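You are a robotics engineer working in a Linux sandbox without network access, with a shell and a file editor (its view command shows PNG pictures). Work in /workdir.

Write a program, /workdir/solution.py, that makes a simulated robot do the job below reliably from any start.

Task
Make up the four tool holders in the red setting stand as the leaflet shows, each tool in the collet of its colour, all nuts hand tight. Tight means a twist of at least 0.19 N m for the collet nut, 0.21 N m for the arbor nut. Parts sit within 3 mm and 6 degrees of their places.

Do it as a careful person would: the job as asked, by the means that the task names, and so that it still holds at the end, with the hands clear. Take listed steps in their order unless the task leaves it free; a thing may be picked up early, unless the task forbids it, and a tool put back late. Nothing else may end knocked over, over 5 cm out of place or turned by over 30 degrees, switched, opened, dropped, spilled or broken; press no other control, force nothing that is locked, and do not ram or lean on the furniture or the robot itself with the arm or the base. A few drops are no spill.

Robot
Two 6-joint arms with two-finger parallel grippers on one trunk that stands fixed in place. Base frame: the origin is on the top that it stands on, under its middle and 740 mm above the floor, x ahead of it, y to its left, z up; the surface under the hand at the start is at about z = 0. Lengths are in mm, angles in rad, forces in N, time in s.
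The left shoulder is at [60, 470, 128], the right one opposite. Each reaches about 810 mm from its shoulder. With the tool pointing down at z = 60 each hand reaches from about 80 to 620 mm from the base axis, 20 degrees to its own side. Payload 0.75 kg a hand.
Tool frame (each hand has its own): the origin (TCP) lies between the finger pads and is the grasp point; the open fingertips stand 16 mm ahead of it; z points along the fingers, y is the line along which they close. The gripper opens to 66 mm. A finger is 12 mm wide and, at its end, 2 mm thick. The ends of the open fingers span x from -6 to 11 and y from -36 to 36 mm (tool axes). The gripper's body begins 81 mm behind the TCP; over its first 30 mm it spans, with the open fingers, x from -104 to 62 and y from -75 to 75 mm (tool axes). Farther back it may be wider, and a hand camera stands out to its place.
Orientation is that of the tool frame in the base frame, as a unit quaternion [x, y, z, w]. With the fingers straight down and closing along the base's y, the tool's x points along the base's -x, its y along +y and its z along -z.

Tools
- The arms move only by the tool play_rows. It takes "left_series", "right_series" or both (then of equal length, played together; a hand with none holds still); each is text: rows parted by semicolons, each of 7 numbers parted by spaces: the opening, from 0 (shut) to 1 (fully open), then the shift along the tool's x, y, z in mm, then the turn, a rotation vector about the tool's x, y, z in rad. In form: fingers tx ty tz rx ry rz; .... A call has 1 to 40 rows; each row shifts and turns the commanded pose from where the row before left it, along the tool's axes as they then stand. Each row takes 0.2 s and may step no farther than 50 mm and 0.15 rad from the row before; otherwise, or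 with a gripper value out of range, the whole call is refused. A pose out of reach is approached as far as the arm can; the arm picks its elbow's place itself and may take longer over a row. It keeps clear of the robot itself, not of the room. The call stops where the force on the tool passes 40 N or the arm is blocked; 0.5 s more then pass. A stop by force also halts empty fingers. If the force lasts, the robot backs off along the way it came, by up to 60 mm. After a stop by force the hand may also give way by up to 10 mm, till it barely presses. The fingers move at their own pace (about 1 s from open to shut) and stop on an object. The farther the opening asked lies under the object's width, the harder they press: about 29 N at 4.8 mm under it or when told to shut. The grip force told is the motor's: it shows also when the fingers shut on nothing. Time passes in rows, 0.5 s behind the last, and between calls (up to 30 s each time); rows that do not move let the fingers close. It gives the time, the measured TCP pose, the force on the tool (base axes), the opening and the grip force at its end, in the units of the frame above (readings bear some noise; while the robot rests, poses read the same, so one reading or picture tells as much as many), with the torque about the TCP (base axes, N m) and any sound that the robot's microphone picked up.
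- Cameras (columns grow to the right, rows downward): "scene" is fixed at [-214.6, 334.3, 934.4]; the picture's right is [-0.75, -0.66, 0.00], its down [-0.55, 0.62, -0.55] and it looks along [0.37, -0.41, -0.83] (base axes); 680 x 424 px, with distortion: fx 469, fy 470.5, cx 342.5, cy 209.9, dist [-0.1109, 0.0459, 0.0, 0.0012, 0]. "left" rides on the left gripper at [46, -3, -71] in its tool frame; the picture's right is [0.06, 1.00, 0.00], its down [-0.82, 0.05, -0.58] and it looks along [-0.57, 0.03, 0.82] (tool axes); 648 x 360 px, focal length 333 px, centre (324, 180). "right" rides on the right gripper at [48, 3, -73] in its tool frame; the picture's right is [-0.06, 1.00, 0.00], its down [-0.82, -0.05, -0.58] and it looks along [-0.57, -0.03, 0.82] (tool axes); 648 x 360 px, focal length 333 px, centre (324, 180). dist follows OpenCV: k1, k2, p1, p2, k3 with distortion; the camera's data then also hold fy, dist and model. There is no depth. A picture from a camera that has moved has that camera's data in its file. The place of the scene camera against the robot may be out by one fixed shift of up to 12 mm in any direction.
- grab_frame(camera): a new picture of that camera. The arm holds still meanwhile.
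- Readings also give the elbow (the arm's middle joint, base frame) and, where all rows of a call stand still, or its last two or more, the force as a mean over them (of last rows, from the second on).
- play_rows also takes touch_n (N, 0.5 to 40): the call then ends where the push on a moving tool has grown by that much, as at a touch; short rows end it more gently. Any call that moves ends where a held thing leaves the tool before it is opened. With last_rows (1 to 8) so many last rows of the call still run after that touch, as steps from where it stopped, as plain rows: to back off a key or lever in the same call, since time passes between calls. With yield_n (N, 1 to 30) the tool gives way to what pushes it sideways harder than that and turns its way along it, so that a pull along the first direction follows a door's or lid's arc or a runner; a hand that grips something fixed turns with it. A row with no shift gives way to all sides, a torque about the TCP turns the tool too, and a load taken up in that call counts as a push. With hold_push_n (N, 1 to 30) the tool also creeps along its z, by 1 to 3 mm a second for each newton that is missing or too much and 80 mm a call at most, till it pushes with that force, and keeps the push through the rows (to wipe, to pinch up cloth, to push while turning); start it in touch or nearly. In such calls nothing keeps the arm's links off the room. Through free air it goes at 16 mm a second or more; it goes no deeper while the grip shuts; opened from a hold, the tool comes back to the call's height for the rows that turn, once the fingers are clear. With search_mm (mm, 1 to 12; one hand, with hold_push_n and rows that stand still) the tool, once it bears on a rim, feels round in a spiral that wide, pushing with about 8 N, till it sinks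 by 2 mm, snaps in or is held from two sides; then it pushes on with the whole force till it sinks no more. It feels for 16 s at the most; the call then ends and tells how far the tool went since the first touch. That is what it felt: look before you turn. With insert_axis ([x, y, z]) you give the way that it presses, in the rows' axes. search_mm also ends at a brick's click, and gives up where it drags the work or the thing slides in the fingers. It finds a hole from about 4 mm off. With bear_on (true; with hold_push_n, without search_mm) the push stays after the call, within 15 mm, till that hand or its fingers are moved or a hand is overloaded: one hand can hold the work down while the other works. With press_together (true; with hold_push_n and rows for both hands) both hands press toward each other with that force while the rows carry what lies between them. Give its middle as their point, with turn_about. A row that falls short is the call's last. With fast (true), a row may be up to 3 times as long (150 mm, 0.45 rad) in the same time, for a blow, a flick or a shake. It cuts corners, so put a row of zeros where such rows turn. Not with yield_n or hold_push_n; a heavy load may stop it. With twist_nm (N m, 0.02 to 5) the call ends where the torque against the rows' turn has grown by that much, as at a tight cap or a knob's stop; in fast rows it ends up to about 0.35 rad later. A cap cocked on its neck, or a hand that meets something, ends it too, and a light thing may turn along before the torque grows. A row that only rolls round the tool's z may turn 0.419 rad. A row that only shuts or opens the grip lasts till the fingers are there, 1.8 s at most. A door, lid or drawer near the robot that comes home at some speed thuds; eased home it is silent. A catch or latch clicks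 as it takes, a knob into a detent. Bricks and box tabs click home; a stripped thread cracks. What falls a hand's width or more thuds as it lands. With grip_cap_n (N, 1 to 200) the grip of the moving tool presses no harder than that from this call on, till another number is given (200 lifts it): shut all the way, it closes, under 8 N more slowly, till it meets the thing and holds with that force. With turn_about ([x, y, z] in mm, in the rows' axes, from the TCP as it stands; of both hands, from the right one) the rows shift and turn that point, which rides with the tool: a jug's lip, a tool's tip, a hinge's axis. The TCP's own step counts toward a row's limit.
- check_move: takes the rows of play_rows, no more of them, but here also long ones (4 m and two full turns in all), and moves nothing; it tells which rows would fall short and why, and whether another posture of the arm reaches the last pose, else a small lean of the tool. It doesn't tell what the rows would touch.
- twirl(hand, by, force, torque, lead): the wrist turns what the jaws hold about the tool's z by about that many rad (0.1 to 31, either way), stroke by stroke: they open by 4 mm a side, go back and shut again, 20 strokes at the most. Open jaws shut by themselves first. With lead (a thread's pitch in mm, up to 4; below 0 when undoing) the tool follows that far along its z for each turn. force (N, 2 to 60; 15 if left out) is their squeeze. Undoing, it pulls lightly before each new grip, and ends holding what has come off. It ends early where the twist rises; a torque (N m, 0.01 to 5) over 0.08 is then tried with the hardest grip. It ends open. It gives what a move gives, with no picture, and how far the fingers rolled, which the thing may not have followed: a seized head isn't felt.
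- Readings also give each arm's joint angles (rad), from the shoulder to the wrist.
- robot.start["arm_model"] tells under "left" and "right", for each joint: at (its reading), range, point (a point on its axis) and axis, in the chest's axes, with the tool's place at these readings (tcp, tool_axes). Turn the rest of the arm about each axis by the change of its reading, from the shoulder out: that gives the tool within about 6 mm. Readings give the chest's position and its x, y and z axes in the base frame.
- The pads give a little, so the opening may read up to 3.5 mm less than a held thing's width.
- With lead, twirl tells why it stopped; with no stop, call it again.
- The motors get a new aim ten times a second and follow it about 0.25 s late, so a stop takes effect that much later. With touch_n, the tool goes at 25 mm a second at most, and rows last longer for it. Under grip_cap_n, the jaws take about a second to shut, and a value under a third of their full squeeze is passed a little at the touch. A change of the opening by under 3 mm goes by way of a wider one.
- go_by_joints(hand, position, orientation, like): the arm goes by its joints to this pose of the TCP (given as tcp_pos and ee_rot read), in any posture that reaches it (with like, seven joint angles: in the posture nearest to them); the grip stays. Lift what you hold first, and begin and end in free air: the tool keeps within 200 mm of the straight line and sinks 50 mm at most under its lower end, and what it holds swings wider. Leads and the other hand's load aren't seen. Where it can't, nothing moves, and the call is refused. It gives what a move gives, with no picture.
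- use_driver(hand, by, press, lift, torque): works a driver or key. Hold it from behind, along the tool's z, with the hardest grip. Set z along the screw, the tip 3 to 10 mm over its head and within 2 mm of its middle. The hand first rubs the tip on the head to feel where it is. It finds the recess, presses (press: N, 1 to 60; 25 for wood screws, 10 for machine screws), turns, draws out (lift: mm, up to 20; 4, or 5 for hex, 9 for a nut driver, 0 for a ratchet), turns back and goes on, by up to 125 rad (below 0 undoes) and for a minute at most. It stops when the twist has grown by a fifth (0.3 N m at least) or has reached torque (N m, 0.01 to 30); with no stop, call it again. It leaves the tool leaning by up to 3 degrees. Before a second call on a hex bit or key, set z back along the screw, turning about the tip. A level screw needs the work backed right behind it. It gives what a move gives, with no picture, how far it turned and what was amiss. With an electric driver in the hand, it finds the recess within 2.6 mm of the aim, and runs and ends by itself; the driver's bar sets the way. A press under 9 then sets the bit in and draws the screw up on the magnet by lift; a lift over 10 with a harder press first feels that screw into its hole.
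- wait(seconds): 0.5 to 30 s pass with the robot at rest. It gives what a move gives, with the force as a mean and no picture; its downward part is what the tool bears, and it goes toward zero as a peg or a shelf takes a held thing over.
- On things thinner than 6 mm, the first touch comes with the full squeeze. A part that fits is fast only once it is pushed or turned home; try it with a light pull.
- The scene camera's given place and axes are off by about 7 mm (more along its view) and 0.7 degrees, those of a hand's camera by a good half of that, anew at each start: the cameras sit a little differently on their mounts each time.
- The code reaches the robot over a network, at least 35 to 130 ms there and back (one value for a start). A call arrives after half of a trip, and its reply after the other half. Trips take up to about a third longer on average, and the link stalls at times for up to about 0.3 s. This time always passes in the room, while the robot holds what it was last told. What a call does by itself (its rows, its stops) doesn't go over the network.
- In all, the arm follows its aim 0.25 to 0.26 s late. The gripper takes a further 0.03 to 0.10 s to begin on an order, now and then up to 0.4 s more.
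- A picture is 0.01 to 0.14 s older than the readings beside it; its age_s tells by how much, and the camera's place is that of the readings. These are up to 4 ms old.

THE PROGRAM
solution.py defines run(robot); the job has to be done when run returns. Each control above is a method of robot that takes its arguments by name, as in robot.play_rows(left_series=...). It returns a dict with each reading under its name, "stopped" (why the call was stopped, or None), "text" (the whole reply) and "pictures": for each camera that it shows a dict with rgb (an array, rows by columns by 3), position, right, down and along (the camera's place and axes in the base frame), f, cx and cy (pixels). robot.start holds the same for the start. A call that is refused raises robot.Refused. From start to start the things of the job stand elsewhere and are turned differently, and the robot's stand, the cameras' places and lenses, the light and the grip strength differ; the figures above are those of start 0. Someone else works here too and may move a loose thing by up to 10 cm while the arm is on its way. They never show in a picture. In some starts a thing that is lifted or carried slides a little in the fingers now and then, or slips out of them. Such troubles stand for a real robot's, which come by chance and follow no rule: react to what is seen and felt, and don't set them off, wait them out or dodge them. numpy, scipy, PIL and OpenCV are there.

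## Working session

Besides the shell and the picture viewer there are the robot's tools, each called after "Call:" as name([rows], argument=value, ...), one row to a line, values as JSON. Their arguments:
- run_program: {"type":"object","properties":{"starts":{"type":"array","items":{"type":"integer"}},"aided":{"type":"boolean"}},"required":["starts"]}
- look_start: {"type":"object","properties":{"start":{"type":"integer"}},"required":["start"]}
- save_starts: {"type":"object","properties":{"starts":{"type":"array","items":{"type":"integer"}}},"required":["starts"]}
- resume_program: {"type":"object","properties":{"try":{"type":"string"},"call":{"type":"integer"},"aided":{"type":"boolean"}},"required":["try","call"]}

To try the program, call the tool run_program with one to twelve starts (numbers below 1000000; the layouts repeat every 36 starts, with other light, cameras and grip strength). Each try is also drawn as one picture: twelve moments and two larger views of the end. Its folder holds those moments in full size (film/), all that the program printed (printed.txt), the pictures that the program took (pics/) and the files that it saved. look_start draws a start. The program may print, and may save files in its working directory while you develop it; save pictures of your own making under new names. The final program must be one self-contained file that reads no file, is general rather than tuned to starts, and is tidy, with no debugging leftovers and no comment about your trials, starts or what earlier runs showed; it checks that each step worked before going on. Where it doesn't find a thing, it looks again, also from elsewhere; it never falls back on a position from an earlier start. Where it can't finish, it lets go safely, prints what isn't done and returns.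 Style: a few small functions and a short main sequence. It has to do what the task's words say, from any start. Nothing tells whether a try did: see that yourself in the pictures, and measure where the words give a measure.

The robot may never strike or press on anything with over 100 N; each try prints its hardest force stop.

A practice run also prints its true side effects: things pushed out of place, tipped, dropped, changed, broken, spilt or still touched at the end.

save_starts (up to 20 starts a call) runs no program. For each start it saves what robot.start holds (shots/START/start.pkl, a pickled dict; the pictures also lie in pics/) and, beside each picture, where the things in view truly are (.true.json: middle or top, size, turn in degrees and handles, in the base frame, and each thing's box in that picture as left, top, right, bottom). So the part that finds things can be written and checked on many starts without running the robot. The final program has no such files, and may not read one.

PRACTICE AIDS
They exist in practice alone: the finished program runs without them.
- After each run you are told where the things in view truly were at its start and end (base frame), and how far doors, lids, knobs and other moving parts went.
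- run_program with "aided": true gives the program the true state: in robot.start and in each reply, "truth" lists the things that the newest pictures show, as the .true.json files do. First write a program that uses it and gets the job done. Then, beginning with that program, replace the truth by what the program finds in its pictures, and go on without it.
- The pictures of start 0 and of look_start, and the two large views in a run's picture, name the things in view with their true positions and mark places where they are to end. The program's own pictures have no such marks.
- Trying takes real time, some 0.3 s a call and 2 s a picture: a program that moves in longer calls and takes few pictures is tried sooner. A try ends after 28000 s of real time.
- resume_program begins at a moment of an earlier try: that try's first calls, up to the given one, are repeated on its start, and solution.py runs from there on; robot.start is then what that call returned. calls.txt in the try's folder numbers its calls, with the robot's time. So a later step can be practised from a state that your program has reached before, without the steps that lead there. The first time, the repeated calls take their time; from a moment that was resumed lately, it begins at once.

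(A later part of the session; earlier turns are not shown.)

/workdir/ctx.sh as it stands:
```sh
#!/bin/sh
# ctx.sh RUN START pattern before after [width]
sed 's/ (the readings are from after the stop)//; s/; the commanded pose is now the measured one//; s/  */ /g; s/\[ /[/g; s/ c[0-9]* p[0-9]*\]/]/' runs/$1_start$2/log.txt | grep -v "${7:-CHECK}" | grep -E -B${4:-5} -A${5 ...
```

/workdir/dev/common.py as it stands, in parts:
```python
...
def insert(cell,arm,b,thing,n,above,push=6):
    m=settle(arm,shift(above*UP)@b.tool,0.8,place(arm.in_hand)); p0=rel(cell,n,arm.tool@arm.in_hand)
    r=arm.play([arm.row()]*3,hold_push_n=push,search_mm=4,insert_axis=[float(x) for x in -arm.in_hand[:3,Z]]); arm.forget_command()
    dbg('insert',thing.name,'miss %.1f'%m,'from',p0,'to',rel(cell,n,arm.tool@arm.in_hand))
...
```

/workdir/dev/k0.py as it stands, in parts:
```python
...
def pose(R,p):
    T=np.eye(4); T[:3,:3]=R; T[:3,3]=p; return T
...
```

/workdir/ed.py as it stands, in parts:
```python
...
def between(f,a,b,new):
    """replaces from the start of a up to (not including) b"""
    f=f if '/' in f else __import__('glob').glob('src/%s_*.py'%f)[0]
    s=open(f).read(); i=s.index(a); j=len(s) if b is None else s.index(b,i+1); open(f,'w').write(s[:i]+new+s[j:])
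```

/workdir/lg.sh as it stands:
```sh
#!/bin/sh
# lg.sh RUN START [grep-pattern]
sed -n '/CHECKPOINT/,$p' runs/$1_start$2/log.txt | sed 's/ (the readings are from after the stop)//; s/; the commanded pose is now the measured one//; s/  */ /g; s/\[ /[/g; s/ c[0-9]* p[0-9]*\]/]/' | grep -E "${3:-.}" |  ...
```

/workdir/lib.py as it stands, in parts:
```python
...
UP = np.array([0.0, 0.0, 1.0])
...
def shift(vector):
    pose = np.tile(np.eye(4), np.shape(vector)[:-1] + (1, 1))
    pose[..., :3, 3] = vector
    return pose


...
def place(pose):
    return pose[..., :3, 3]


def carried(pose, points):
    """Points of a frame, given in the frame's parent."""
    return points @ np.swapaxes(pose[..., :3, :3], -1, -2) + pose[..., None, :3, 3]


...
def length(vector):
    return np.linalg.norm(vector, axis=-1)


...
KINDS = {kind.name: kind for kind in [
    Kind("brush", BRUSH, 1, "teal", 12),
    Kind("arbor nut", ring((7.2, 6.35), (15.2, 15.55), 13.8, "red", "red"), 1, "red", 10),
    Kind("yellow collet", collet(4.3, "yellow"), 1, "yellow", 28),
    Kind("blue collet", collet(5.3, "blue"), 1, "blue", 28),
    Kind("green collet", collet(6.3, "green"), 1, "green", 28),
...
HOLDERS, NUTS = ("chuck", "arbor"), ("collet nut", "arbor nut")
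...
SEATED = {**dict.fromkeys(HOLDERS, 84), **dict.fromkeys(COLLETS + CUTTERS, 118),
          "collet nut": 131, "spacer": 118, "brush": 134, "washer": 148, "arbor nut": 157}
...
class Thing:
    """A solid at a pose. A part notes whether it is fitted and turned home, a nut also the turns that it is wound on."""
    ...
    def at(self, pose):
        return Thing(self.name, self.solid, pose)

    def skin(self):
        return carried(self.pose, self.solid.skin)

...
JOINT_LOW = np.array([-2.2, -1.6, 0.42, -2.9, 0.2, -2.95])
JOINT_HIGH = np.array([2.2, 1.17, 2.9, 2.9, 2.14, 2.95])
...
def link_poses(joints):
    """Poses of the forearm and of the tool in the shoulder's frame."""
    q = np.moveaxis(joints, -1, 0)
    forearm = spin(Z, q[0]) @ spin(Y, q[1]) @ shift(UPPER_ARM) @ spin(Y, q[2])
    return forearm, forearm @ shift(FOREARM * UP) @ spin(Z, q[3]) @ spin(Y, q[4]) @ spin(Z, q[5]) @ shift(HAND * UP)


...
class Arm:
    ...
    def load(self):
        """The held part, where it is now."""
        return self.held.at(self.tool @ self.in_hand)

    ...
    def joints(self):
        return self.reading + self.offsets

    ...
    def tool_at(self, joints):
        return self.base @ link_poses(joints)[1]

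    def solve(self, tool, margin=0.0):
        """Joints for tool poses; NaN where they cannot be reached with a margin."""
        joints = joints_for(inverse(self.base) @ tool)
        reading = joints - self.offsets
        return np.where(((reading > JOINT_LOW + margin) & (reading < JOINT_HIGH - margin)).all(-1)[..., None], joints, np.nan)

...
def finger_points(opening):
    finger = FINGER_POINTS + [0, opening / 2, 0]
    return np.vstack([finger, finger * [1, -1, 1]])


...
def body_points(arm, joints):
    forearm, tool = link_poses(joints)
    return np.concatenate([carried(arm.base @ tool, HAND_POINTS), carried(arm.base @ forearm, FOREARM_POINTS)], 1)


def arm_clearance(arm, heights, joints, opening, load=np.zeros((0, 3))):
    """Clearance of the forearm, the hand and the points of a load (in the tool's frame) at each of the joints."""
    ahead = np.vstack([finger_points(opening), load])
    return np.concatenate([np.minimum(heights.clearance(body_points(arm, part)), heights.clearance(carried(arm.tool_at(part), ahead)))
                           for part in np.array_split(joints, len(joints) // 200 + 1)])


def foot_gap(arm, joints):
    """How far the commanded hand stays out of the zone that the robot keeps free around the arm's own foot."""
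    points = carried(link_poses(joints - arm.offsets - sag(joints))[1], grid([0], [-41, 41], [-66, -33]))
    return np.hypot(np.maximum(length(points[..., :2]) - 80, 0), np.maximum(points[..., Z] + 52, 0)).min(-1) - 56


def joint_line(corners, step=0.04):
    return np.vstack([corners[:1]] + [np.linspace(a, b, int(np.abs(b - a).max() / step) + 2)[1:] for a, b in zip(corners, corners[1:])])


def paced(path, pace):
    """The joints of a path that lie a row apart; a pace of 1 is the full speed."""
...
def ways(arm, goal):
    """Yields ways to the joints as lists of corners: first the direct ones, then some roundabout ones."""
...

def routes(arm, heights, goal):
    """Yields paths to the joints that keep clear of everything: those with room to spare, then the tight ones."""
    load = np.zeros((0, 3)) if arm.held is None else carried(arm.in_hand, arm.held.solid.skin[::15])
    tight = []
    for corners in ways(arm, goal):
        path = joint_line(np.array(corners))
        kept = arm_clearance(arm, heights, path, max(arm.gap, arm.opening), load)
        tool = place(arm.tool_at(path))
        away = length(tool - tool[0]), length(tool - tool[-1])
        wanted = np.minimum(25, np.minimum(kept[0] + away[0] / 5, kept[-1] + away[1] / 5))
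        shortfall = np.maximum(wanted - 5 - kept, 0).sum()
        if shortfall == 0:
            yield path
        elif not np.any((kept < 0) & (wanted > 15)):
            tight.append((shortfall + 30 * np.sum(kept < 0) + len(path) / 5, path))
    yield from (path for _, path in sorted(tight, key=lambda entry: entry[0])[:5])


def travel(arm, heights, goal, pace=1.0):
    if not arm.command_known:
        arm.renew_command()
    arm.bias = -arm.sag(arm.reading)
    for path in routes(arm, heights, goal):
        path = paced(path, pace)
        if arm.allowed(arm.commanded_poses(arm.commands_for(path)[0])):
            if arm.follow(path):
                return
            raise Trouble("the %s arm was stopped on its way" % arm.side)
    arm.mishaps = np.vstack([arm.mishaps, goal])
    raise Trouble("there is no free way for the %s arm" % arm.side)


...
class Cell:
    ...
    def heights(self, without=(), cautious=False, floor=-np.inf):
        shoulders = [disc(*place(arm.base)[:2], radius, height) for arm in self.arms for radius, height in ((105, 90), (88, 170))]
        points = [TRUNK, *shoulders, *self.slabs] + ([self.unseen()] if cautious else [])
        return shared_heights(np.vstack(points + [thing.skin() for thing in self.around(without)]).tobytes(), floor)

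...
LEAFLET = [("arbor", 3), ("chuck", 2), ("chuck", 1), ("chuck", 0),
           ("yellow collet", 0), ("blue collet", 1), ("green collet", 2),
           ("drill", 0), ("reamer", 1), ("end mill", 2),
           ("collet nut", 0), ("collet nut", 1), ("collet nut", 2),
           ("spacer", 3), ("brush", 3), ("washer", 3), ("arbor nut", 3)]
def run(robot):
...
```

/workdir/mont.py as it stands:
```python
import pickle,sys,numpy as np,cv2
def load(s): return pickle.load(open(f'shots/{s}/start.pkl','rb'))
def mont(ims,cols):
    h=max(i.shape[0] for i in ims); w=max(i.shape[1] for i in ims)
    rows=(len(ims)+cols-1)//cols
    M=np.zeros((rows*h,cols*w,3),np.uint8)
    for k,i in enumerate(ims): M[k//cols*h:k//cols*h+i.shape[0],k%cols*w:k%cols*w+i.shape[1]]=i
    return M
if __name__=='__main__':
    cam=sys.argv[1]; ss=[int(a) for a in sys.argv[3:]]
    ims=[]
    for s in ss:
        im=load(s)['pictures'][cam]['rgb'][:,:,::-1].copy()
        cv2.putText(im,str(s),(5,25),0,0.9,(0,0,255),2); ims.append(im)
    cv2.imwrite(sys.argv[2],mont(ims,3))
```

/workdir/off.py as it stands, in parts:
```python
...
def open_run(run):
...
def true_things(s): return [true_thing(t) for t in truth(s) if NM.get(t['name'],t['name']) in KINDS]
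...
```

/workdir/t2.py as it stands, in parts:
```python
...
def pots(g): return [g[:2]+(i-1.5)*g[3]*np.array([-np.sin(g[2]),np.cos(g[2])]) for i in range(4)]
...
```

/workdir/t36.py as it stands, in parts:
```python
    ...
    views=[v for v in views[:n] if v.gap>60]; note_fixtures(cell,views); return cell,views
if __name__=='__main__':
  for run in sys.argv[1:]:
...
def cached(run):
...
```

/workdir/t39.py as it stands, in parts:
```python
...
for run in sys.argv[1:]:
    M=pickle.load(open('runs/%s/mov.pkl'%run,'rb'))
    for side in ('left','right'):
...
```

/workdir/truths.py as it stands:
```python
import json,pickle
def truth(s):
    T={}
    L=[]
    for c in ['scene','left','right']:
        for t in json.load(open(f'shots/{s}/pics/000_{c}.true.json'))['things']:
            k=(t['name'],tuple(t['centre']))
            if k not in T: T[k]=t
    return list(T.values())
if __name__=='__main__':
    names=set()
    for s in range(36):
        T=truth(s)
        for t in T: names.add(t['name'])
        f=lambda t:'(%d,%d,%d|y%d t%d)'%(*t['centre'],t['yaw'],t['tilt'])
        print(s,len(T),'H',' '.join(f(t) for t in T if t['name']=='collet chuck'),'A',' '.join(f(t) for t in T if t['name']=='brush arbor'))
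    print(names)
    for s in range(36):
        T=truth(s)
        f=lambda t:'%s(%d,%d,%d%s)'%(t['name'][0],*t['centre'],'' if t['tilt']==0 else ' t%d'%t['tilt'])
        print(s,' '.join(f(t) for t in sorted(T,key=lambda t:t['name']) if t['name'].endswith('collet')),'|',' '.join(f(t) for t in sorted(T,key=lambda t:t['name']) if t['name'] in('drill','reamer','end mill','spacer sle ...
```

```bash
cd /workdir && ./ctx.sh 030 47 "DONE collet nut 1" 0 130 210 "settle\|believed" | sed -n 1,100p | cut -c1-190; cat t62.py
```

```text
[1321.8] DONE collet nut 1
[1329.9] look collet nut pic [146] match 0.49 [-0.04 -1.09 -0.67] at [283.69 130.82 25.66] [0.67 -0.72 0.18]
[1329.9] TRUE collet nut [288.0, 123.0, 30.0] yaw 24.0 tilt 81 [0.0, 59.0]
[1329.9] TROUBLE there is no way to take the collet nut
[1334.8] SEARCH collet nut
[1338.9] follow up collet nut 0.39 [291.2 121.94 21.8 ]
[1362.4] follow up collet nut 0.19 [378.48 275.28 21.1 ]
[1381.6] follow up collet nut 0.15 [297.11 213.32 21.12]
[1396.1] follow up collet nut 0.22 [433.12 193.09 21.4 ]
[1422.5] follow up collet nut 0.23 [310.86 277.03 20.87]
[1452.8] follow up collet nut 0.27 [446.39 261.88 21.69]
[1517.5] follow up collet nut 0.21 [360.54 165.68 20.95]
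[1587.7] follow up collet nut 0.08 [381.92 -774.93 20.85]
[1600.3] follow up collet nut 0.05 [531.09 -772.84 21.26]
[1611.1] follow up collet nut 0.05 [280.67 -775.24 20.78]
[1620.3] SEARCH collet nut
[1629.9] follow up collet nut 0.23 [303.75 219.16 21.3 ]
[1638.2] follow up collet nut 0.16 [287.15 129.94 21.36]
[1662.3] follow up collet nut 0.24 [414.45 121.74 21.21]
[1674.0] follow up collet nut 0.16 [362.62 138.13 21.25]
[1707.5] follow up collet nut 0.10 [372.56 272.11 21.54]
[1763.2] follow up collet nut 0.18 [434.39 276.43 20.99]
[1877.4] SEARCH collet nut
[1887.5] follow up collet nut 0.28 [285.31 127.83 21.32]
[1896.6] found collet nut 0.33 [290.88 123.65 29.19] [0.68 -0.72 0.15]
[1901.6] look collet nut pic [259] match 0.36 [-1.28 1.29 -0.8 ] at [282.08 132.58 27.12] [0.7 -0.71 0.12]
[1901.6] TRUE collet nut [288.0, 123.0, 30.0] yaw 24.0 tilt 81 [0.0, 59.0]
[1901.6] TROUBLE there is no way to take the collet nut
[1906.8] SEARCH collet nut
[1909.6] follow up collet nut 0.41 [295.9 116.82 21.38]
[1920.5] follow up collet nut 0.16 [304.27 215.29 21.3 ]
[1968.3] follow up collet nut 0.25 [415.49 119.17 21.18]
[2014.3] follow up collet nut 0.11 [371.18 136.53 21.44]
[2164.4] follow up collet nut 0.08 [551.8 -775.41 21.45]
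[2179.1] SEARCH collet nut
[2188.0] follow up collet nut 0.17 [283.8 123.84 21.65]
[2198.9] found collet nut 0.29 [292.52 121.39 23.93] [0.68 -0.72 0.13]
[2205.3] look collet nut pic [315] match 0.45 [-3.79 2.99 0.69] at [281.44 132.15 22.84] [0.67 -0.72 0.17]
[2205.3] TRUE collet nut [288.0, 123.0, 30.0] yaw 24.0 tilt 81 [0.0, 59.0]
[2205.3] TROUBLE there is no way to take the collet nut
[2210.3] SEARCH collet nut
[2212.7] follow up collet nut 0.37 [284.79 126.38 21.53]
[2221.9] found collet nut 0.37 [290.52 123.46 29.48] [0.68 -0.72 0.14]
[2228.0] look collet nut pic [319] match 0.34 [0.02 0.56 -0.77] at [283.55 132.05 26.95] [0.65 -0.74 0.16]
[2228.0] TRUE collet nut [288.0, 123.0, 30.0] yaw 24.0 tilt 81 [0.0, 59.0]
[2228.0] TROUBLE there is no way to take the collet nut
[2233.4] SEARCH collet nut
[2240.0] follow up collet nut 0.36 [284.27 126.64 21.49]
[2249.0] found collet nut 0.37 [291.06 123.85 30.04] [0.69 -0.71 0.14]
[2254.1] look collet nut pic [323] match 0.32 [-1.57 0.09 -1.09] at [282.09 131.71 27.71] [0.68 -0.72 0.11]
[2254.1] TRUE collet nut [288.0, 123.0, 30.0] yaw 24.0 tilt 81 [0.0, 59.0]
[2254.1] TROUBLE there is no way to take the collet nut
[2259.6] SEARCH collet nut
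[2266.2] follow up collet nut 0.35 [284.12 127.29 21.56]
[2275.2] found collet nut 0.36 [290.7 123.05 30.09] [0.69 -0.71 0.14]
[2279.7] look collet nut pic [327] match 0.33 [-1.6 1.68 -0.7 ] at [281.65 132.46 28.21] [0.69 -0.72 0.11]
[2279.7] TRUE collet nut [288.0, 123.0, 30.0] yaw 24.0 tilt 81 [0.0, 59.0]
[2279.7] TROUBLE there is no way to take the collet nut
[2285.0] SEARCH collet nut
[2287.4] follow up collet nut 0.21 [289.67 118.75 21.36]
[2321.0] follow up collet nut 0.22 [377.29 268.42 21.26]
[2323.8] CHECK left hand would fall short: row 15, 17, 18, 19 (row 15: the arm can't take that pose from this posture; short by 9.0 mm and 0.035 rad; another posture of the arm reaches the l
[2375.0] follow up collet nut 0.06 [17.86 380.01 21.22]
[2396.6] follow up collet nut 0.21 [360.93 160.15 20.81]
[2406.6] follow up collet nut 0.21 [299.57 221.35 21.21]
[2485.9] follow up collet nut 0.21 [433.6 192.74 21.41]
[2538.7] SEARCH collet nut
[2550.3] follow up collet nut 0.16 [281.84 119.59 21.26]
[2564.7] found collet nut 0.42 [290.73 124.02 28.58] [0.69 -0.71 0.15]
[2570.8] look collet nut pic [385] match 0.50 [0.4 -1.53 -1.46] at [283.77 130.18 25.3 ] [0.68 -0.71 0.17]
[2570.8] TRUE collet nut [288.0, 123.0, 30.0] yaw 24.0 tilt 81 [0.0, 59.0]
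[2570.8] TROUBLE there is no way to take the collet nut
[2575.7] SEARCH collet nut
[2578.8] follow up collet nut 0.17 [278.7 110.06 21.35]
[2602.4] follow up collet nut 0.25 [415.24 121.37 21.21]
[2613.5] follow up collet nut 0.19 [362.63 138.29 21.21]
[2652.0] follow up collet nut 0.30 [353.5 167.19 21.11]
[2658.6] follow up collet nut 0.15 [376.42 267.71 21.38]
[2695.9] follow up collet nut 0.16 [316.72 220.57 21.33]
[2815.1] SEARCH collet nut
[2828.6] follow up collet nut 0.30 [290.84 121.61 21.59]
[2849.2] follow up collet nut 0.06 [350.6 133.74 21.62]
[2912.8] follow up collet nut 0.17 [302.03 211.15 21.26]
[2959.5] follow up collet nut 0.28 [304.61 270.64 21.12]
[2967.3] follow up collet nut 0.15 [376.29 265.07 20.97]
[3084.6] SEARCH collet nut
[3096.1] follow up collet nut 0.16 [286.47 132.81 20.88]
[3111.9] follow up collet nut 0.14 [362.73 139.17 21.18]
[3133.8] follow up collet nut 0.07 [302.95 213.41 20.61]
[3160.3] follow up collet nut 0.16 [376.27 266.39 21.07]
[3180.6] follow up collet nut 0.21 [421.67 207.02 21.36]
[3223.8] follow up collet nut 0.16 [431.71 263.93 21.27]
[3330.5] follow up collet nut 0.10 [576.35 -775.46 21.28]
[3340.6] TROUBLE the collet nut is not to be found
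[3346.8] TROUBLE the collet nut is not to be found
[3351.4] TROUBLE the collet nut is not to be found
[3356.2] TROUBLE the collet nut is not to be found
[3360.7] TROUBLE the collet nut is not to be found
[3365.6] TROUBLE the collet nut is not to be found
[3370.4] TROUBLE the collet nut is not to be found
import sys,cv2
from mont import mont
ims=[]
for spec in sys.argv[1:]:
    run,ns=spec.split(':')
    for n in map(int,ns.split(',')):
        im=cv2.imread('runs/%s/v/%03d.png'%(run,n)); cv2.putText(im,'%s %d'%(run[9:],n),(5,25),0,0.8,(0,0,255),2); ims.append(im)
cv2.imwrite('tmp/a.png',mont(ims,3 if len(ims)>4 else 2))
```

```bash
cd /workdir && python t62.py 030_start47:146,259,315,385
```

```text
(no output)
```

View /workdir/tmp/a.png

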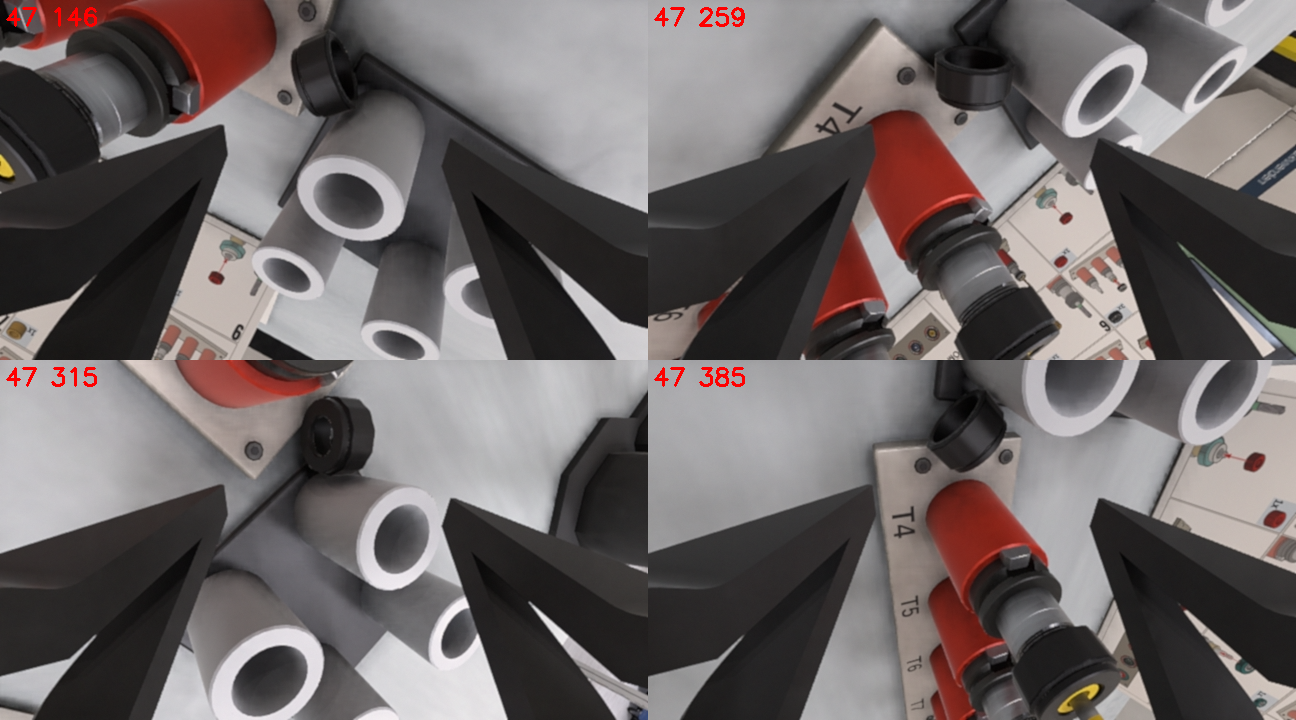

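```bash
cd /workdir && cat > t89.py <<'E'
from off import *
import sys
rows=[]
for d in sorted(sum((glob.glob('runs/%s_start*'%r) for r in sys.argv[1:]),[])):
    if not os.path.exists(d+'/mov.pkl'): continue
    for side,q0,path,cmd,q1,bias,free,held in pickle.load(open(d+'/mov.pkl','rb')):
        if held is None: continue
        base=shift([60,470*(1 if side=='left' else -1),128]); P=carried(base@link_poses(np.vstack([q0,path]))[1],held[1][None])[:,0]
        L=length(np.diff(P,axis=0)).sum()
        if length(P[-1]-P[0])>90: rows.append((d[5:],held[0],side,L,length(P[-1]-P[0]),P[:,2].max(),len(path)*0.2,P[0],P[-1],P[P[:,2].argmax()],np.abs(path[-1]-q0),P[:,2].mean()))
A=np.array([r[3:7]+(r[-1],) for r in rows]); print(len(rows),'len,dist,peak,time,mean z percentiles'); print(np.percentile(A,[10,50,75,90,99],axis=0))
for n in KINDS:
    B=A[[r[1]==n for r in rows]]; print(n,len(B),np.median(B,axis=0),np.percentile(B,90,axis=0))
for r in sorted(rows,key=lambda r:-r[5])[:40:4]: print(r[0],r[1],r[2],'L %.0f'%r[3],*[x.round() for x in r[7:10]],r[10].round(1))
E
python t89.py 029 030 | sed 's/\. / /g;s/\.\]/]/g;s/  */ /g'
```

```text
380 len,dist,peak,time,mean z percentiles
[[ 253.44 166.6 201.45 1.6 154.43]
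 [ 444.6 295.43 248.62 5.4 196.61]
 [ 866.34 375.02 430.37 7.8 302.31]
 [1127.53 500.72 500.08 11.6 370.74]
 [1341.62 605.9 648.31 18.18 429.7 ]]
brush 17 [292.45 209.1 222.67 1.6 170.63] [315.22 242 226.85 2.16 180.61]
arbor nut 18 [425.12 326.78 235.11 5.9 191.26] [583.47 379.6 305.33 7.24 226.7 ]
yellow collet 21 [438.62 324.35 208.8 2.8 171.14] [1265.17 609.43 497.43 13.4 390.17]
blue collet 18 [707.4 451.48 206.69 4.5 164.49] [1151.42 559.95 475.26 11.64 365.95]
green collet 22 [649.63 334.36 230.7 5 176.67] [1159.72 496.28 522.77 7.56 375.14]
collet nut 93 [556.53 307.36 324.22 6 235.67] [1058.88 440.23 464.58 8.2 350.84]
washer 17 [369.28 282 220.08 2 173.21] [397.75 307.42 223.37 3.28 175.99]
spacer 17 [236.33 161.75 223.49 1.4 168.87] [304.58 226.37 226.58 3.32 187.56]
reamer 19 [428.56 350.23 249.68 2.6 199.2 ] [936.53 393.04 433.08 10.08 351.54]
end mill 18 [418.55 339.16 240.38 2.4 189.28] [465.37 384.47 243.16 2.72 192.96]
drill 25 [740.94 555.3 283.32 6.2 250.7 ] [1182.52 590.8 520.21 12.24 396.28]
arbor 31 [628.59 255.84 271.35 8.4 213.19] [1308.03 439.93 630.38 17.2 418.23]
chuck 64 [460.75 190.57 219.55 7.9 183.05] [1142.84 394.12 563.71 13.2 378.95]
029_start31 chuck left L 1320 [370 443 77] [295 24 159] [325 324 689] [1.4 0.7 0.7 1.5 0.6 4.8]
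029_start37 chuck left L 1251 [215 3 80] [287 47 169] [269 283 646] [0.1 0.2 0.7 1.4 0 2.3]
030_start44 arbor left L 1273 [229 381 72] [287 -40 184] [234 165 634] [1.3 0.5 0.7 1.8 0.7 0.3]
029_start37 green collet right L 1428 [ 405 -565 68] [ 298 -117 173] [ 408 -568 588] [1.3 0.7 1.4 0.4 1.5 2.5]
029_start30 chuck right L 1214 [187 52 83] [ 294 -109 171] [ 273 -319 571] [0.2 0.2 0.7 1.7 0.3 5.1]
030_start43 chuck left L 1084 [128 188 78] [247 124 165] [253 280 563] [0.3 0.4 0.1 1.5 0.6 0.7]
029_start41 drill right L 1179 [ 398 -317 100] [240 213 211] [ 184 -123 545] [1.2 0.1 0.6 1.1 1.4 3.3]
030_start45 blue collet right L 1236 [ 494 -177 68] [288 177 173] [ 195 -131 534] [0.9 0.3 0.3 1 1.2 3.9]
029_start42 chuck left L 987 [364 106 81] [239 198 158] [252 187 522] [0.1 0.1 0.2 0.1 1.1 2.5]
030_start43 yellow collet right L 1250 [ 522 -259 71] [247 208 162] [ 180 -139 505] [1.2 0.1 0 1 1.1 3.8]
```

```bash
cd /workdir && cat > tmp/e78.py <<'E'
import sys; sys.path.insert(0,'.'); from ed import *
between('e','def routes(arm, heights, goal):','def travel(','''def steered(arm, joints, point, goals):
    """The joints, with those of the shoulder and the elbow changed so that a point of the tool's frame comes near the goals."""
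    for _ in range(5):
        places = carried(arm.tool_at(joints[:, None] + 0.001 * np.eye(4, 6, -1)), point[None])[:, :, 0]
        slopes = (places[:, 1:] - places[:, :1]) / 0.001
        step = np.linalg.solve(slopes @ slopes.swapaxes(1, 2) + 50 ** 2 * np.eye(3), slopes @ (goals - places[:, 0])[..., None])
        joints[:, :3] = np.clip(joints[:, :3] + np.clip(step[..., 0], -0.4, 0.4), JOINT_LOW[:3] + 0.15, JOINT_HIGH[:3] - 0.1)
    return joints


def low_ways(arm, goal):
    """Yields ways on which the held part keeps low, however the wrist turns meanwhile."""
    point, rng = arm.held.at(arm.in_hand).centre, np.random.default_rng(len(arm.mishaps))
    ends, share = carried(arm.tool_at(np.array([arm.joints, goal])), point[None])[:, 0], np.linspace(0, 1, 7)[:, None]
    for boldness in np.linspace(0.2, 2, 120):
        first, last = ends + boldness * rng.exponential(50, (2, 1)) * UP
        line = first + share * (last - first) + boldness * np.sin(np.pi * share) * [*rng.normal(0, 60, 2), rng.exponential(50)]
        timing = share ** np.exp(np.r_[0, 0, 0, rng.normal(0, 0.6, 3)])
        yield [arm.joints, *steered(arm, arm.joints + timing * (goal - arm.joints), point, line), goal]


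def carrying_cost(arm, path):
    """A part is best carried low and by a short way, so that it cannot fall far."""
    height = carried(arm.tool_at(path) @ arm.in_hand, np.zeros((1, 3)))[:, 0, Z]
    return height.max() + height.mean() + len(path)


def routes(arm, heights, goal):
    """Yields paths to the joints that keep clear of everything: those with room to spare, then the tight ones."""
    load, paths, tight = np.zeros((0, 3)), (joint_line(np.array(corners)) for corners in ways(arm, goal)), []
    if arm.held is not None:
        load = carried(arm.in_hand, arm.held.solid.skin[::15])
        paths = sorted([*paths, *(joint_line(np.array(corners)) for corners in low_ways(arm, goal))], key=lambda path: carrying_cost(arm, path))
    for path in paths:
        kept = arm_clearance(arm, heights, path, max(arm.gap, arm.opening), load)
        tool = place(arm.tool_at(path))
        away = length(tool - tool[0]), length(tool - tool[-1])
        wanted = np.minimum(25, np.minimum(kept[0] + away[0] / 5, kept[-1] + away[1] / 5))
        shortfall = np.maximum(wanted - 5 - kept, 0).sum()
        if shortfall == 0:
            yield path
        elif not np.any((kept < 0) & (wanted > 15)):
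            tight.append((shortfall + 30 * np.sum(kept < 0) + len(path) / 5, path))
    yield from (path for _, path in sorted(tight, key=lambda entry: entry[0])[:5])


''')
E
python tmp/e78.py; cat src/[a-z]_*.py > lib.py
cat > t90.py <<'E'
# carrying paths offline: old executed vs new planned
from t36 import *
import multiprocessing as mp
def work(run):
    cell,sv,views=cached(run); s=int(run.split('start')[1])%36; arms={a.side:a for a in cell.arms}; out=[]
    HV=[v for v in views if v.info['held']]
    for side,q0,path,cmd,q1,bias,free,held in pickle.load(open('runs/%s/mov.pkl'%run,'rb')):
        if held is None: continue
        arm=arms[side]; P=carried(arm.tool_at(np.vstack([q0,path])+arm.offsets),held[1][None])[:,0]
        v=[v for v in HV if v.arm is arm and np.abs(v.reading-q0).max()<3e-3]
        if length(P[-1]-P[0])<90 or not v: continue
        name=held[0]; arm.reading=q0; arm.held=Thing(name,KINDS[name].solid,None); arm.in_hand=v[0].info['held'][1]; arm.gap=v[0].gap; arm.opening=0
        k=[n for n,_ in LEAFLET].index(name); k=4 if name in HOLDERS else k+2 if name=='collet nut' else k
        done=[Thing(n,KINDS[n].solid,cell.pots[p].pose@shift(SEATED[n]*UP)) for n,p in LEAFLET[:k]]
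        done=[t for t in done if not(t.name==name or name in HOLDERS) or length((t.centre-P[-1])[:2])>40]
        rest=[t for t in true_things(s) if t.name not in [n for n,_ in LEAFLET[:k]] and length((t.centre-P[0])[:2])>30]
        cell.things=done+rest; cell.missing=lambda n:0
        t0=time.time(); new=next(routes(arm,cell.heights(cautious=True),path[-1]+arm.offsets),None); dt=time.time()-t0
        if new is None: print('none',run,name); continue
        new=paced(new,0.6 if name in HOLDERS else 0.9); N=carried(arm.tool_at(new),held[1][None])[:,0]
        out.append((P[:,2].max(),N[:,2].max(),P[:,2].mean(),N[:,2].mean(),len(path),len(new),dt,foot_gap(arm,new).min(),name,run,P[0],P[-1],q0,path[-1]))
    return out
if __name__=='__main__':
    R=sum(mp.Pool(2).map(work,['030_start%d'%s for s in (40,43,44,45,47,48,61,64)],1),[])
    A=np.array([r[:8] for r in R]); print(len(R),'peak old,new; mean old,new; rows old,new; cpu; foot gap'); print(np.percentile(A,[1,10,50,75,90,97],axis=0).round(1))
    for r in sorted(R,key=lambda r:-r[1])[:8]: print(np.round(r[:6]),r[8],r[9][9:],r[10].round(),r[11].round(),r[12].round(1),r[13].round(1))
E
time python t90.py | sed 's/\. / /g;s/\.\]/]/g;s/  */ /g'
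```

```text
148 peak old,new; mean old,new; rows old,new; cpu; foot gap
[[149 97.6 123.4 85.5 7 6.5 0.1 29.1]
 [204.1 144.5 159.4 127.3 8 8 0.2 86.8]
 [248.8 202.8 197.1 163.9 26 20 0.2 230.7]
 [425.6 228.9 287.4 179.8 36.2 31 0.3 283.4]
 [483 260.3 365.1 199.6 54 39.3 0.5 323.2]
 [574.9 274.8 399 226.8 74.1 56 0.7 349.4]]
[205 316 159 245 27 30] chuck 40 [174 204 81] [296 36 166] [-1.1 -0.1 2.2 0 1 -0.9] [-1.5 0.4 1.8 1.8 1.4 -2.3]
[205 315 167 244 27 32] chuck 47 [242 361 77] [298 -27 166] [-0.6 -0.1 2.3 0.1 1.2 2.7] [-1.5 0.5 1.5 1.5 1.3 1.2]
[668 289 325 238 77 77] arbor nut 64 [ -41 -665 71] [120 -80 52] [-1.7 0.3 2 -0.3 1.7 2.8] [ 1.6 0 2.3 -0.9 0.5 -1.8]
[404 280 275 183 36 30] arbor 64 [345 -1 79] [ 238 -199 180] [ 0.8 0.4 1.8 1.2 0.5 -1.7] [0.8 0.3 1.5 0.3 1.9 0.5]
[567 276 392 228 70 40] arbor 61 [197 80 76] [290 -97 180] [ 1.4 1 0.6 -0.1 1.6 0.2] [ 1.5 0.4 1.9 -1.5 1.6 2.3]
[436 273 365 239 58 41] collet nut 47 [187 12 67] [298 58 236] [-1.3 0.5 1.4 0 1.3 2.4] [-1.1 0.4 0.9 0 1.8 -1.8]
[279 272 215 164 33 33] collet nut 64 [ 321 -421 94] [239 -29 241] [ 0.2 -0.2 2.2 -0 1.1 0.1] [ 1.2 0.5 0.8 -0 1.8 -2.4]
[279 272 209 167 25 25] collet nut 48 [ 305 -453 90] [ 294 -127 241] [ 0.1 -0.3 2.3 0 1.1 -0.5] [ 1 0.2 1.3 0 1.7 -2.3]
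real	1m5.641s
user	1m58.325s
sys	0m4.655s
```

```bash
cd /workdir && ./lg.sh 030 64 "green collet|arbor nut|TROUBLE|CHECK|SOUND|thud" 200 | grep -v "look \|believed\|load" | sed -n 1,30p | cut -c1-200; echo; ./ctx.sh 030 61 "PLAN drill" 2 90 200 "settle" | cut -c1-170 | sed -n 1,75p
```

```text
[158.3] CHECKPOINT survey call 143
[202.6] SEARCH green collet
[202.6] follow up green collet 0.37 [217.15 -561.75 13.64]
[217.7] found green collet 0.34 [208.47 -558.12 12.07] [0.9 -0.39 0.16]
[670.2] TRUE green collet [217.0, -557.0, 11.0] yaw 37.0 tilt 82 [-7.0, 29.0]
[670.2] PLAN green collet cost 49.4 take 25.0 from [206.77 -559.84 11.63] to [318.05 -11.95 12.5 ] [0.71 0.71 0. ]
[679.6] CHECK right hand would fall short: row 2 (row 2: the arm would meet the robot's body; short by 7.0 mm and 0.017 rad; no clear posture reaches the last pose from here; it does with the tool tur
[679.6] TROUBLE the right hand was stopped
[690.6] TRUE green collet [217.0, -557.0, 11.0] yaw 37.0 tilt 82 [-7.0, 29.0]
[690.6] PLAN green collet cost 38.6 take 14.2 from [208.54 -558.13 12.03] to [318.05 -11.95 12.5 ] [0.71 0.71 0. ]
[702.6] gripped green collet right h 17 tilt 90 gap 33.9
[704.5] TRUE green collet [218.0, -559.0, 67.0] yaw 46.0 tilt 84 [49.0, 84.0]
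[710.9] TRUE green collet [337.0, 3.0, 56.0] yaw -39.0 tilt 88 [39.0, 73.0]
[719.0] TRUE green collet [334.0, 1.0, 12.0] yaw -39.0 tilt 88 [-5.0, 29.0]
[737.6] TRUE green collet [325.0, 6.0, 12.0] yaw -33.0 tilt 81 [-7.0, 30.0]
[737.6] PLAN green collet cost 12.7 take 6.5 from [319.43 2.81 12.43] to [238.48 -114.22 125. ] [0. 0. 1.]
[751.5] gripped green collet left h 26 tilt -45 gap 23.5
[753.5] TRUE green collet [322.0, -1.0, 64.0] yaw -34.0 tilt 81 [45.0, 82.0]
[763.6] TRUE green collet [244.0, -111.0, 165.0] yaw -133.0 tilt 3 [148.0, 183.0]
[770.3] TRUE green collet [246.0, -113.0, 142.0] yaw -133.0 tilt 2 [125.0, 160.0]
[776.2] TRUE green collet [245.0, -113.0, 135.0] yaw -134.0 tilt 0 [118.0, 152.0]
[776.2] SEAT green collet [0.74 -0.02 3.56] tilt 0.4
[776.2] DONE green collet 2
[1435.6] SEARCH arbor nut
[1469.8] follow up arbor nut 0.51 [-37.78 -668.43 15.79]
[1475.7] found arbor nut 0.39 [-40.73 -665.65 14.75] [0.21 -0.98 -0.04]
[1475.7] TROUBLE the arbor nut was not where it had been
[1485.6] PLAN arbor nut cost 20.7 take 8.3 from [-40.74 -664.51 15.18] to [120. -80. 0.] [0. 0. 1.]
[1496.7] gripped arbor nut right h 10 tilt -35 gap 30.7
[1526.4] PLAN arbor nut cost 0.2 take 0.2 from [121.5 -81.23 6.66] to [237.86 -199.22 165. ] [0. 0. 1.]

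[893.9] look drill pic [107] match 0.30 [1.34 -0.01 -0.06] at [453.87 -394.54 23.99] [-0.01 -0.03 1. ]
[893.9] TRUE drill [457.0, -394.0, 56.0] yaw -84.0 tilt 0 [8.0, 103.0]
[893.9] PLAN drill cost 4.5 take 1.8 from [453.45 -395.78 71.47] to [290.65 157.58 118. ] [0. 0. 1.]
[898.8] look drill pic [107, 108] match 0.31 [-0.02 2.5 0.09] at [453.97 -393.07 24.07] [-0.01 -0. 1. ]
[902.9] gripped drill right h 74 tilt -48 gap 5.2
[904.8] load drill pic 109 share 0.16 gap 5.2 [-0.04 0. -0.04 0.17 0.06 0.18]
[904.8] believed [453.16 -390.65 126.45] tilt 0.3
[904.8] TRUE drill [457.0, -391.0, 111.0] yaw -85.0 tilt 1 [63.0, 158.0]
[916.3] load drill pic 110 share 0.67 gap 5.1 [-0.04 0. -0.04 0.31 0.08 0.3 ]
[916.3] believed [290.37 158.1 210.2 ] tilt 0.2
[916.3] TRUE drill [296.0, 158.0, 196.0] yaw 103.0 tilt 1 [149.0, 244.0]
[916.3] target share 0.62 [0.01 0.35 0.02]
[922.3] peck 0 0 [0.71 1.37 27.1 ]
[923.7] slid to 17 [0.19 1.53 21.5 ]
[925.1] slid to 11 [1.46 1.2 15.24]
[926.4] slid to 5 [1.08 2.16 14.49]
[943.2] CALL play_rows ['hold_push_n', 'search_mm', 'insert_axis'] stopped None | the right tool went since the first touch: [0.0, 4.0, -0.4] F[0.1, 1.1, 9.3] T[-0.22, 0.
[943.2] felt in [2.12 8.58 13.4 ]
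[943.2] not in [2.11 8.93 13.42]
[943.2] TRUE drill [296.0, 161.0, 166.0] yaw 103.0 tilt 3 [118.0, 214.0]
[946.8] load drill pic 111 share 0.68 gap 5.0 [0.06 -0.01 0.07 -0.67 -0.12 -0.59]
[946.8] believed [289.72 159.66 211.2 ] tilt 0.1
[946.8] TRUE drill [295.0, 157.0, 198.0] yaw 103.0 tilt 3 [151.0, 246.0]
[946.8] target share 0.57 [-0.47 0.38 -0.02]
[950.8] peck 0 0 [0.96 -1.66 16.86]
[952.2] slid to 7 [0.41 -0.85 13.1 ]
[969.2] CALL play_rows ['hold_push_n', 'search_mm', 'insert_axis'] stopped None | the right tool went since the first touch: [-0.1, 3.3, -0.7] F[1.4, 1.6, 10.4] T[-0.12, 
[969.2] felt in [2.15 5.17 13.31]
[969.2] not in [1.68 5.56 13.3 ]
[969.2] TRUE drill [295.0, 159.0, 165.0] yaw 102.0 tilt 1 [118.0, 213.0]
[972.8] load drill pic 112 share 0.71 gap 4.6 [0.01 -0.01 0.01 0.33 -0.02 0.03]
[972.8] believed [290.04 159.28 216.01] tilt 0.6
[972.8] TRUE drill [295.0, 157.0, 203.0] yaw 102.0 tilt 0 [156.0, 251.0]
[972.8] target share 0.49 [0.23 -0.24 -0.03]
[977.0] peck 0 0 [-0.4 0.46 22.59]
[978.3] slid to 13 [-0.16 0.44 14.47]
[979.6] slid to 4 [0.4 1.46 13.16]
[997.2] CALL play_rows ['hold_push_n', 'search_mm', 'insert_axis'] stopped None | the right tool went since the first touch: [0.2, 3.0, -0.6] F[-1.9, -7.2, 7.0] T[-0.17, 
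[997.2] felt in [1.48 7.64 12.16]
[997.2] not in [1.7 7.4 12.13]
[997.2] TRUE drill [296.0, 159.0, 165.0] yaw 100.0 tilt 2 [118.0, 213.0]
[999.0] TROUBLE the drill does not go in
[1014.6] load drill pic 113 share 0.08 gap 4.4 [-0.03 0. -0.03 0.48 0.03 0.32]
[1014.6] believed [453.61 -395.15 99.98] tilt 0.3
[1014.6] TRUE drill [458.0, -396.0, 85.0] yaw -99.0 tilt 7 [37.0, 133.0]
[1014.6] target share 0.40 [-0.21 0.03 -0. ]
[1019.4] CALL play_rows [] stopped stopped in row 4 (right hand): the force on the tool passed its limit at 42 N | F[-4.3, -0.9, -0.5] T[0.03, -0.04, -0.03] gap 4.4
[1019.4] TROUBLE in recover the right hand was stopped
[1053.9] SEARCH drill
[1062.0] follow up drill 0.35 [400.77 43.26 15.41]
[1068.6] found drill 0.37 [406.6 43.51 4.14] [0.55 -0.83 0.08]
[1076.6] look drill pic [117] match 0.36 [-1.68 -1.37 3.47] at [381.79 83.41 3.48] [0.49 -0.87 0.09]
[1076.6] merit 21.42 reversed 13.06
[1076.6] TRUE drill [412.0, 43.0, 4.0] yaw 31.0 tilt 90 [-1.0, 10.0]
[1076.6] PLAN drill cost 14.0 take 7.1 from [404.93 42.14 7.61] to [290.65 157.58 118. ] [0. 0. 1.]
[1082.9] look drill pic [117, 118] match 0.22 [0.21 -0.27 -0.07] at [380.41 82.22 3.49] [0.52 -0.85 0.09]
[1087.0] gripped drill left h 62 tilt 90 gap 6.7
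[1088.9] load drill pic 119 share 0.63 gap 6.7 [-0.08 0. 0.19 0.62 0.3 0.5 ]
[1088.9] believed [405.77 41.09 62.83] tilt 85.3
[1088.9] TRUE drill [411.0, 41.0, 59.0] yaw 32.0 tilt 90 [54.0, 64.0]
[1099.0] load drill pic 120 share 0.68 gap 6.6 [-0.01 -0. 0.01 -0.01 0.02 0.77]
[1099.0] believed [290.81 156.66 211.41] tilt 0.1
[1099.0] TRUE drill [294.0, 156.0, 209.0] yaw -78.0 tilt 4 [162.0, 257.0]
[1099.0] target share 0.00 [0. 0. 0.]
[1102.0] peck 0 0 [0.15 -1.63 34.3 ]
[1106.7] peck 1.7 0 [-1.74 -1.56 24.83]
[1107.8] slid to 15 [-0.54 -0.72 19.67]
[1127.3] CALL play_rows ['hold_push_n', 'search_mm', 'insert_axis'] stopped None | the left tool went since the first touch: [0.7, 0.3, -1.9] F[-5.8, 2.4, 7.3] T[-0.03, 0
[1127.3] felt in [-0.25 -0.99 -0.08]
[1127.3] put at [-1.73 -1.83 -0.08]
[1127.3] TRUE drill [294.0, 157.0, 166.0] yaw -71.0 tilt 4 [118.0, 213.0]
[1129.1] let go [2.29 1.95 -6.13]
[1136.0] look drill pic [121] match 0.42 [-0.05 -0.36 0.85] at [290.7 157.15 118.85] [-0. 0. 1.]
[1136.0] TRUE drill [296.0, 158.0, 166.0] yaw -70.0 tilt 0 [118.0, 213.0]
[1136.0] SEAT drill [0.06 -0.43 0.85] tilt 0.2
```

```bash
cd /workdir && cat > t91.py <<'E'
import pickle,glob,sys
last=None
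for f in sorted(glob.glob('runs/%s/v/*.pkl'%sys.argv[1])):
    p=pickle.load(open(f,'rb')); T=[(t['centre'],t['tilt']) for t in p['truth'] or [] if t['name']==sys.argv[2]]
    if T: print(f[-7:-4],p['t'],T) if T!=last or len(sys.argv)>3 else 0; last=T; lastf=f
E
python t91.py 030_start64 "arbor nut" all | awk '$2>600 && $2<1500' | head -30
```

```text
(no output)
```

```bash
cd /workdir && python - <<'E'
import pickle,glob
for f in sorted(glob.glob('runs/030_start64/v/*.pkl')):
    p=pickle.load(open(f,'rb')); T=[(t['centre'],t['tilt']) for t in p['truth'] or [] if 'arbor nut' in t['name']]
    if T: print(f[-7:-4],p['t'],T)
E
grep -n "arbor nut" runs/030_start64/log.txt | head -8 | cut -c1-150
```

```text
4:[ 158.3 c143 p33] found arbor nut 0.60 [ 236.19 -523.74   30.89] [0. 0. 1.]
655:[1429.5 c1421 p148] look arbor nut pic [147] match 0.00 [ 0.  0. -0.] at [ 236.19 -523.74   23.99] [0. 0. 1.]
656:[1432.8 c1425 p149] look arbor nut pic [148] match 0.00 [ 0.  0. -0.] at [ 236.19 -523.74   23.99] [0. 0. 1.]
657:[1435.6 c1429 p150] look arbor nut pic [149] match 0.00 [ 0.  0. -0.] at [ 236.19 -523.74   23.99] [0. 0. 1.]
658:[1435.6 c1429 p150] SEARCH arbor nut
659:[1469.8 c1465 p159] follow up arbor nut 0.51 [ -37.78 -668.43   15.79]
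660:[1475.7 c1473 p161] found arbor nut 0.39 [ -40.73 -665.65   14.75] [ 0.21 -0.98 -0.04]
661:[1475.7 c1473 p161] TROUBLE the arbor nut was not where it had been
```

```bash
cd /workdir && grep "look green collet\|load green" runs/030_start64/log.txt | sed -n 1,7p | cut -c1-70; python t62.py 030_start64:86,87,88,89,90,91
```

```text
[ 670.2 c611 p87] look green collet pic [86] match 0.35 [-1.71 -1.72 -
[ 679.6 c615 p88] look green collet pic [87] match 0.35 [1.51 1.6  0.1
[ 679.6 c615 p88] look green collet pic [86, 87] match 0.27 [ 1.75  1.
[ 690.6 c625 p89] look green collet pic [88] match 0.38 [0.02 0.29 0.4
[ 697.5 c629 p90] look green collet pic [89] match 0.46 [ 0.09 -0.63  
[ 697.5 c629 p90] look green collet pic [88, 89] match 0.43 [-0.02 -0.
[ 704.5 c639 p91] load green collet pic 90 share 0.65 gap 33.9 [ 0.02 
```

View /workdir/tmp/a.png

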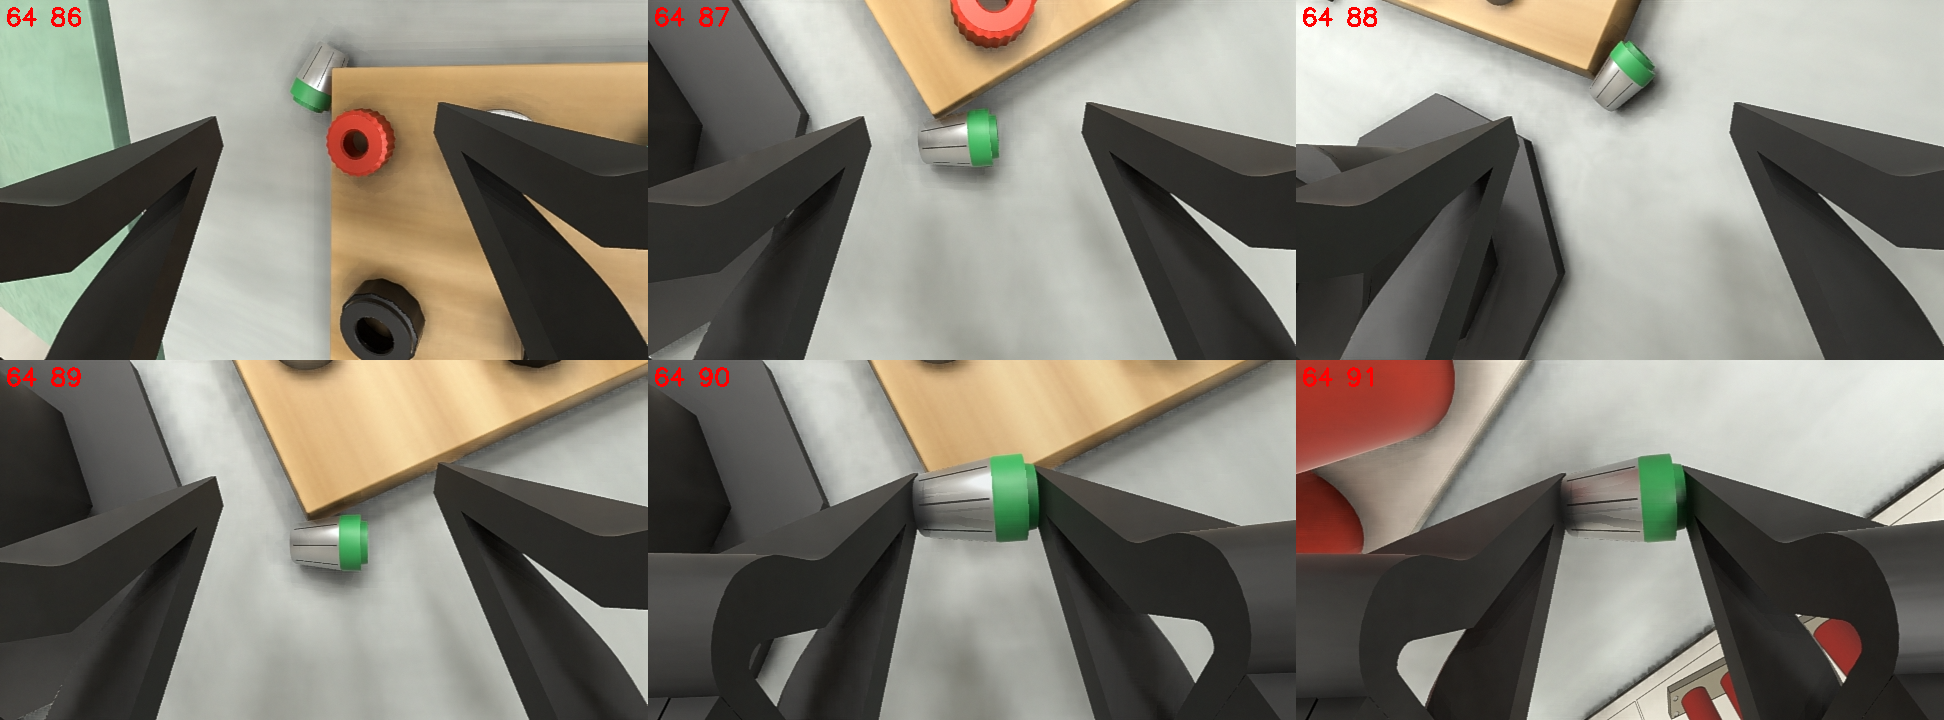

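```bash
cd /workdir && cat > t92.py <<'E'
from off import *
cell,views=open_run('030_start64'); mov=pickle.load(open('runs/030_start64/mov.pkl','rb')); arm=views[87].arm
k=[i for i,m in enumerate(mov) if m[0]=='right' and np.abs(m[4]-views[87].reading).max()<2e-3][0]
nut=np.array([236.2,-523.7,31])
for m in mov[k:k+6]:
    path=joint_line(np.vstack([m[1],m[2]])+arm.offsets,0.01); T=arm.tool_at(path)
    P=np.concatenate([carried(T,finger_points(66)),body_points(arm,path)],1); d=length(P-nut); i=d.min(1).argmin()
    print(m[0],len(m[2]),place(T[0]),place(T[-1]),'reached',place(arm.tool_at(m[4]+arm.offsets)),T[0][:3,Z],'min %.0f at %d/%d'%(d.min(),i,len(path)),P[i,d[i].argmin()],d[i].argmin())
E
python t92.py; ./ctx.sh 030 64 "pic .86, 87" 0 6 400
```

```text
right 25 [ 228.45 -503.4   103.68] [ 203.53 -565.08   74.6 ] reached [ 206.84 -567.81   72.62] [-0.31 -0.47 -0.82] min 56 at 258/259 [ 240.72 -565.98   68.09] 2
right 2 [ 206.84 -567.81   72.62] [ 205.51 -563.78   49.6 ] reached [ 206.84 -567.81   72.62] [ 0.29  0.43 -0.86] min 42 at 10/11 [ 242.71 -563.05   43.12] 2
right 6 [ 207.01 -567.86   70.38] [ 207.01 -567.86  120.38] reached [ 205.18 -565.2   119.24] [ 0.29  0.43 -0.86] min 56 at 0/25 [ 244.21 -568.91   63.91] 2
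right 8 [ 205.18 -565.2   119.24] [ 169.42 -613.48   93.08] reached [ 169.98 -613.26   94.01] [ 0.29  0.43 -0.86] min 92 at 0/73 [ 238.15 -575.6   106.65] 0
right 8 [ 169.98 -613.26   94.01] [ 205.29 -565.42   73.18] reached [ 203.53 -562.62   74.64] [ 0.45  0.54 -0.71] min 55 at 90/91 [ 242.74 -561.39   70.53] 2
right 2 [ 203.53 -562.62   74.64] [ 205.01 -565.98   49.05] reached [ 205.68 -564.65   45.15] [ 0.31  0.65 -0.7 ] min 43 at 12/13 [ 242.58 -563.15   46.55] 2
[679.6] look green collet pic [86, 87] match 0.27 [1.75 1.42 -0.01] at [193.15 -551.53 10.25] [0.91 -0.41 0.08]
[679.6] TROUBLE the right hand was stopped
[690.6] look green collet pic [88] match 0.38 [0.02 0.29 0.41] at [192.89 -551.83 10.94] [0.93 -0.37 0.06]
[690.6] TRUE green collet [217.0, -557.0, 11.0] yaw 37.0 tilt 82 [-7.0, 29.0]
[690.6] PLAN green collet cost 38.6 take 14.2 from [208.54 -558.13 12.03] to [318.05 -11.95 12.5 ] [0.71 0.71 0. ]
[697.5] look green collet pic [89] match 0.46 [0.09 -0.63 0.19] at [193.25 -551.85 11.1 ] [0.91 -0.41 0.07]
[697.5] look green collet pic [88, 89] match 0.43 [-0.02 -0.67 0.88] at [193.08 -552.01 11.76] [0.91 -0.4 0.07]
```

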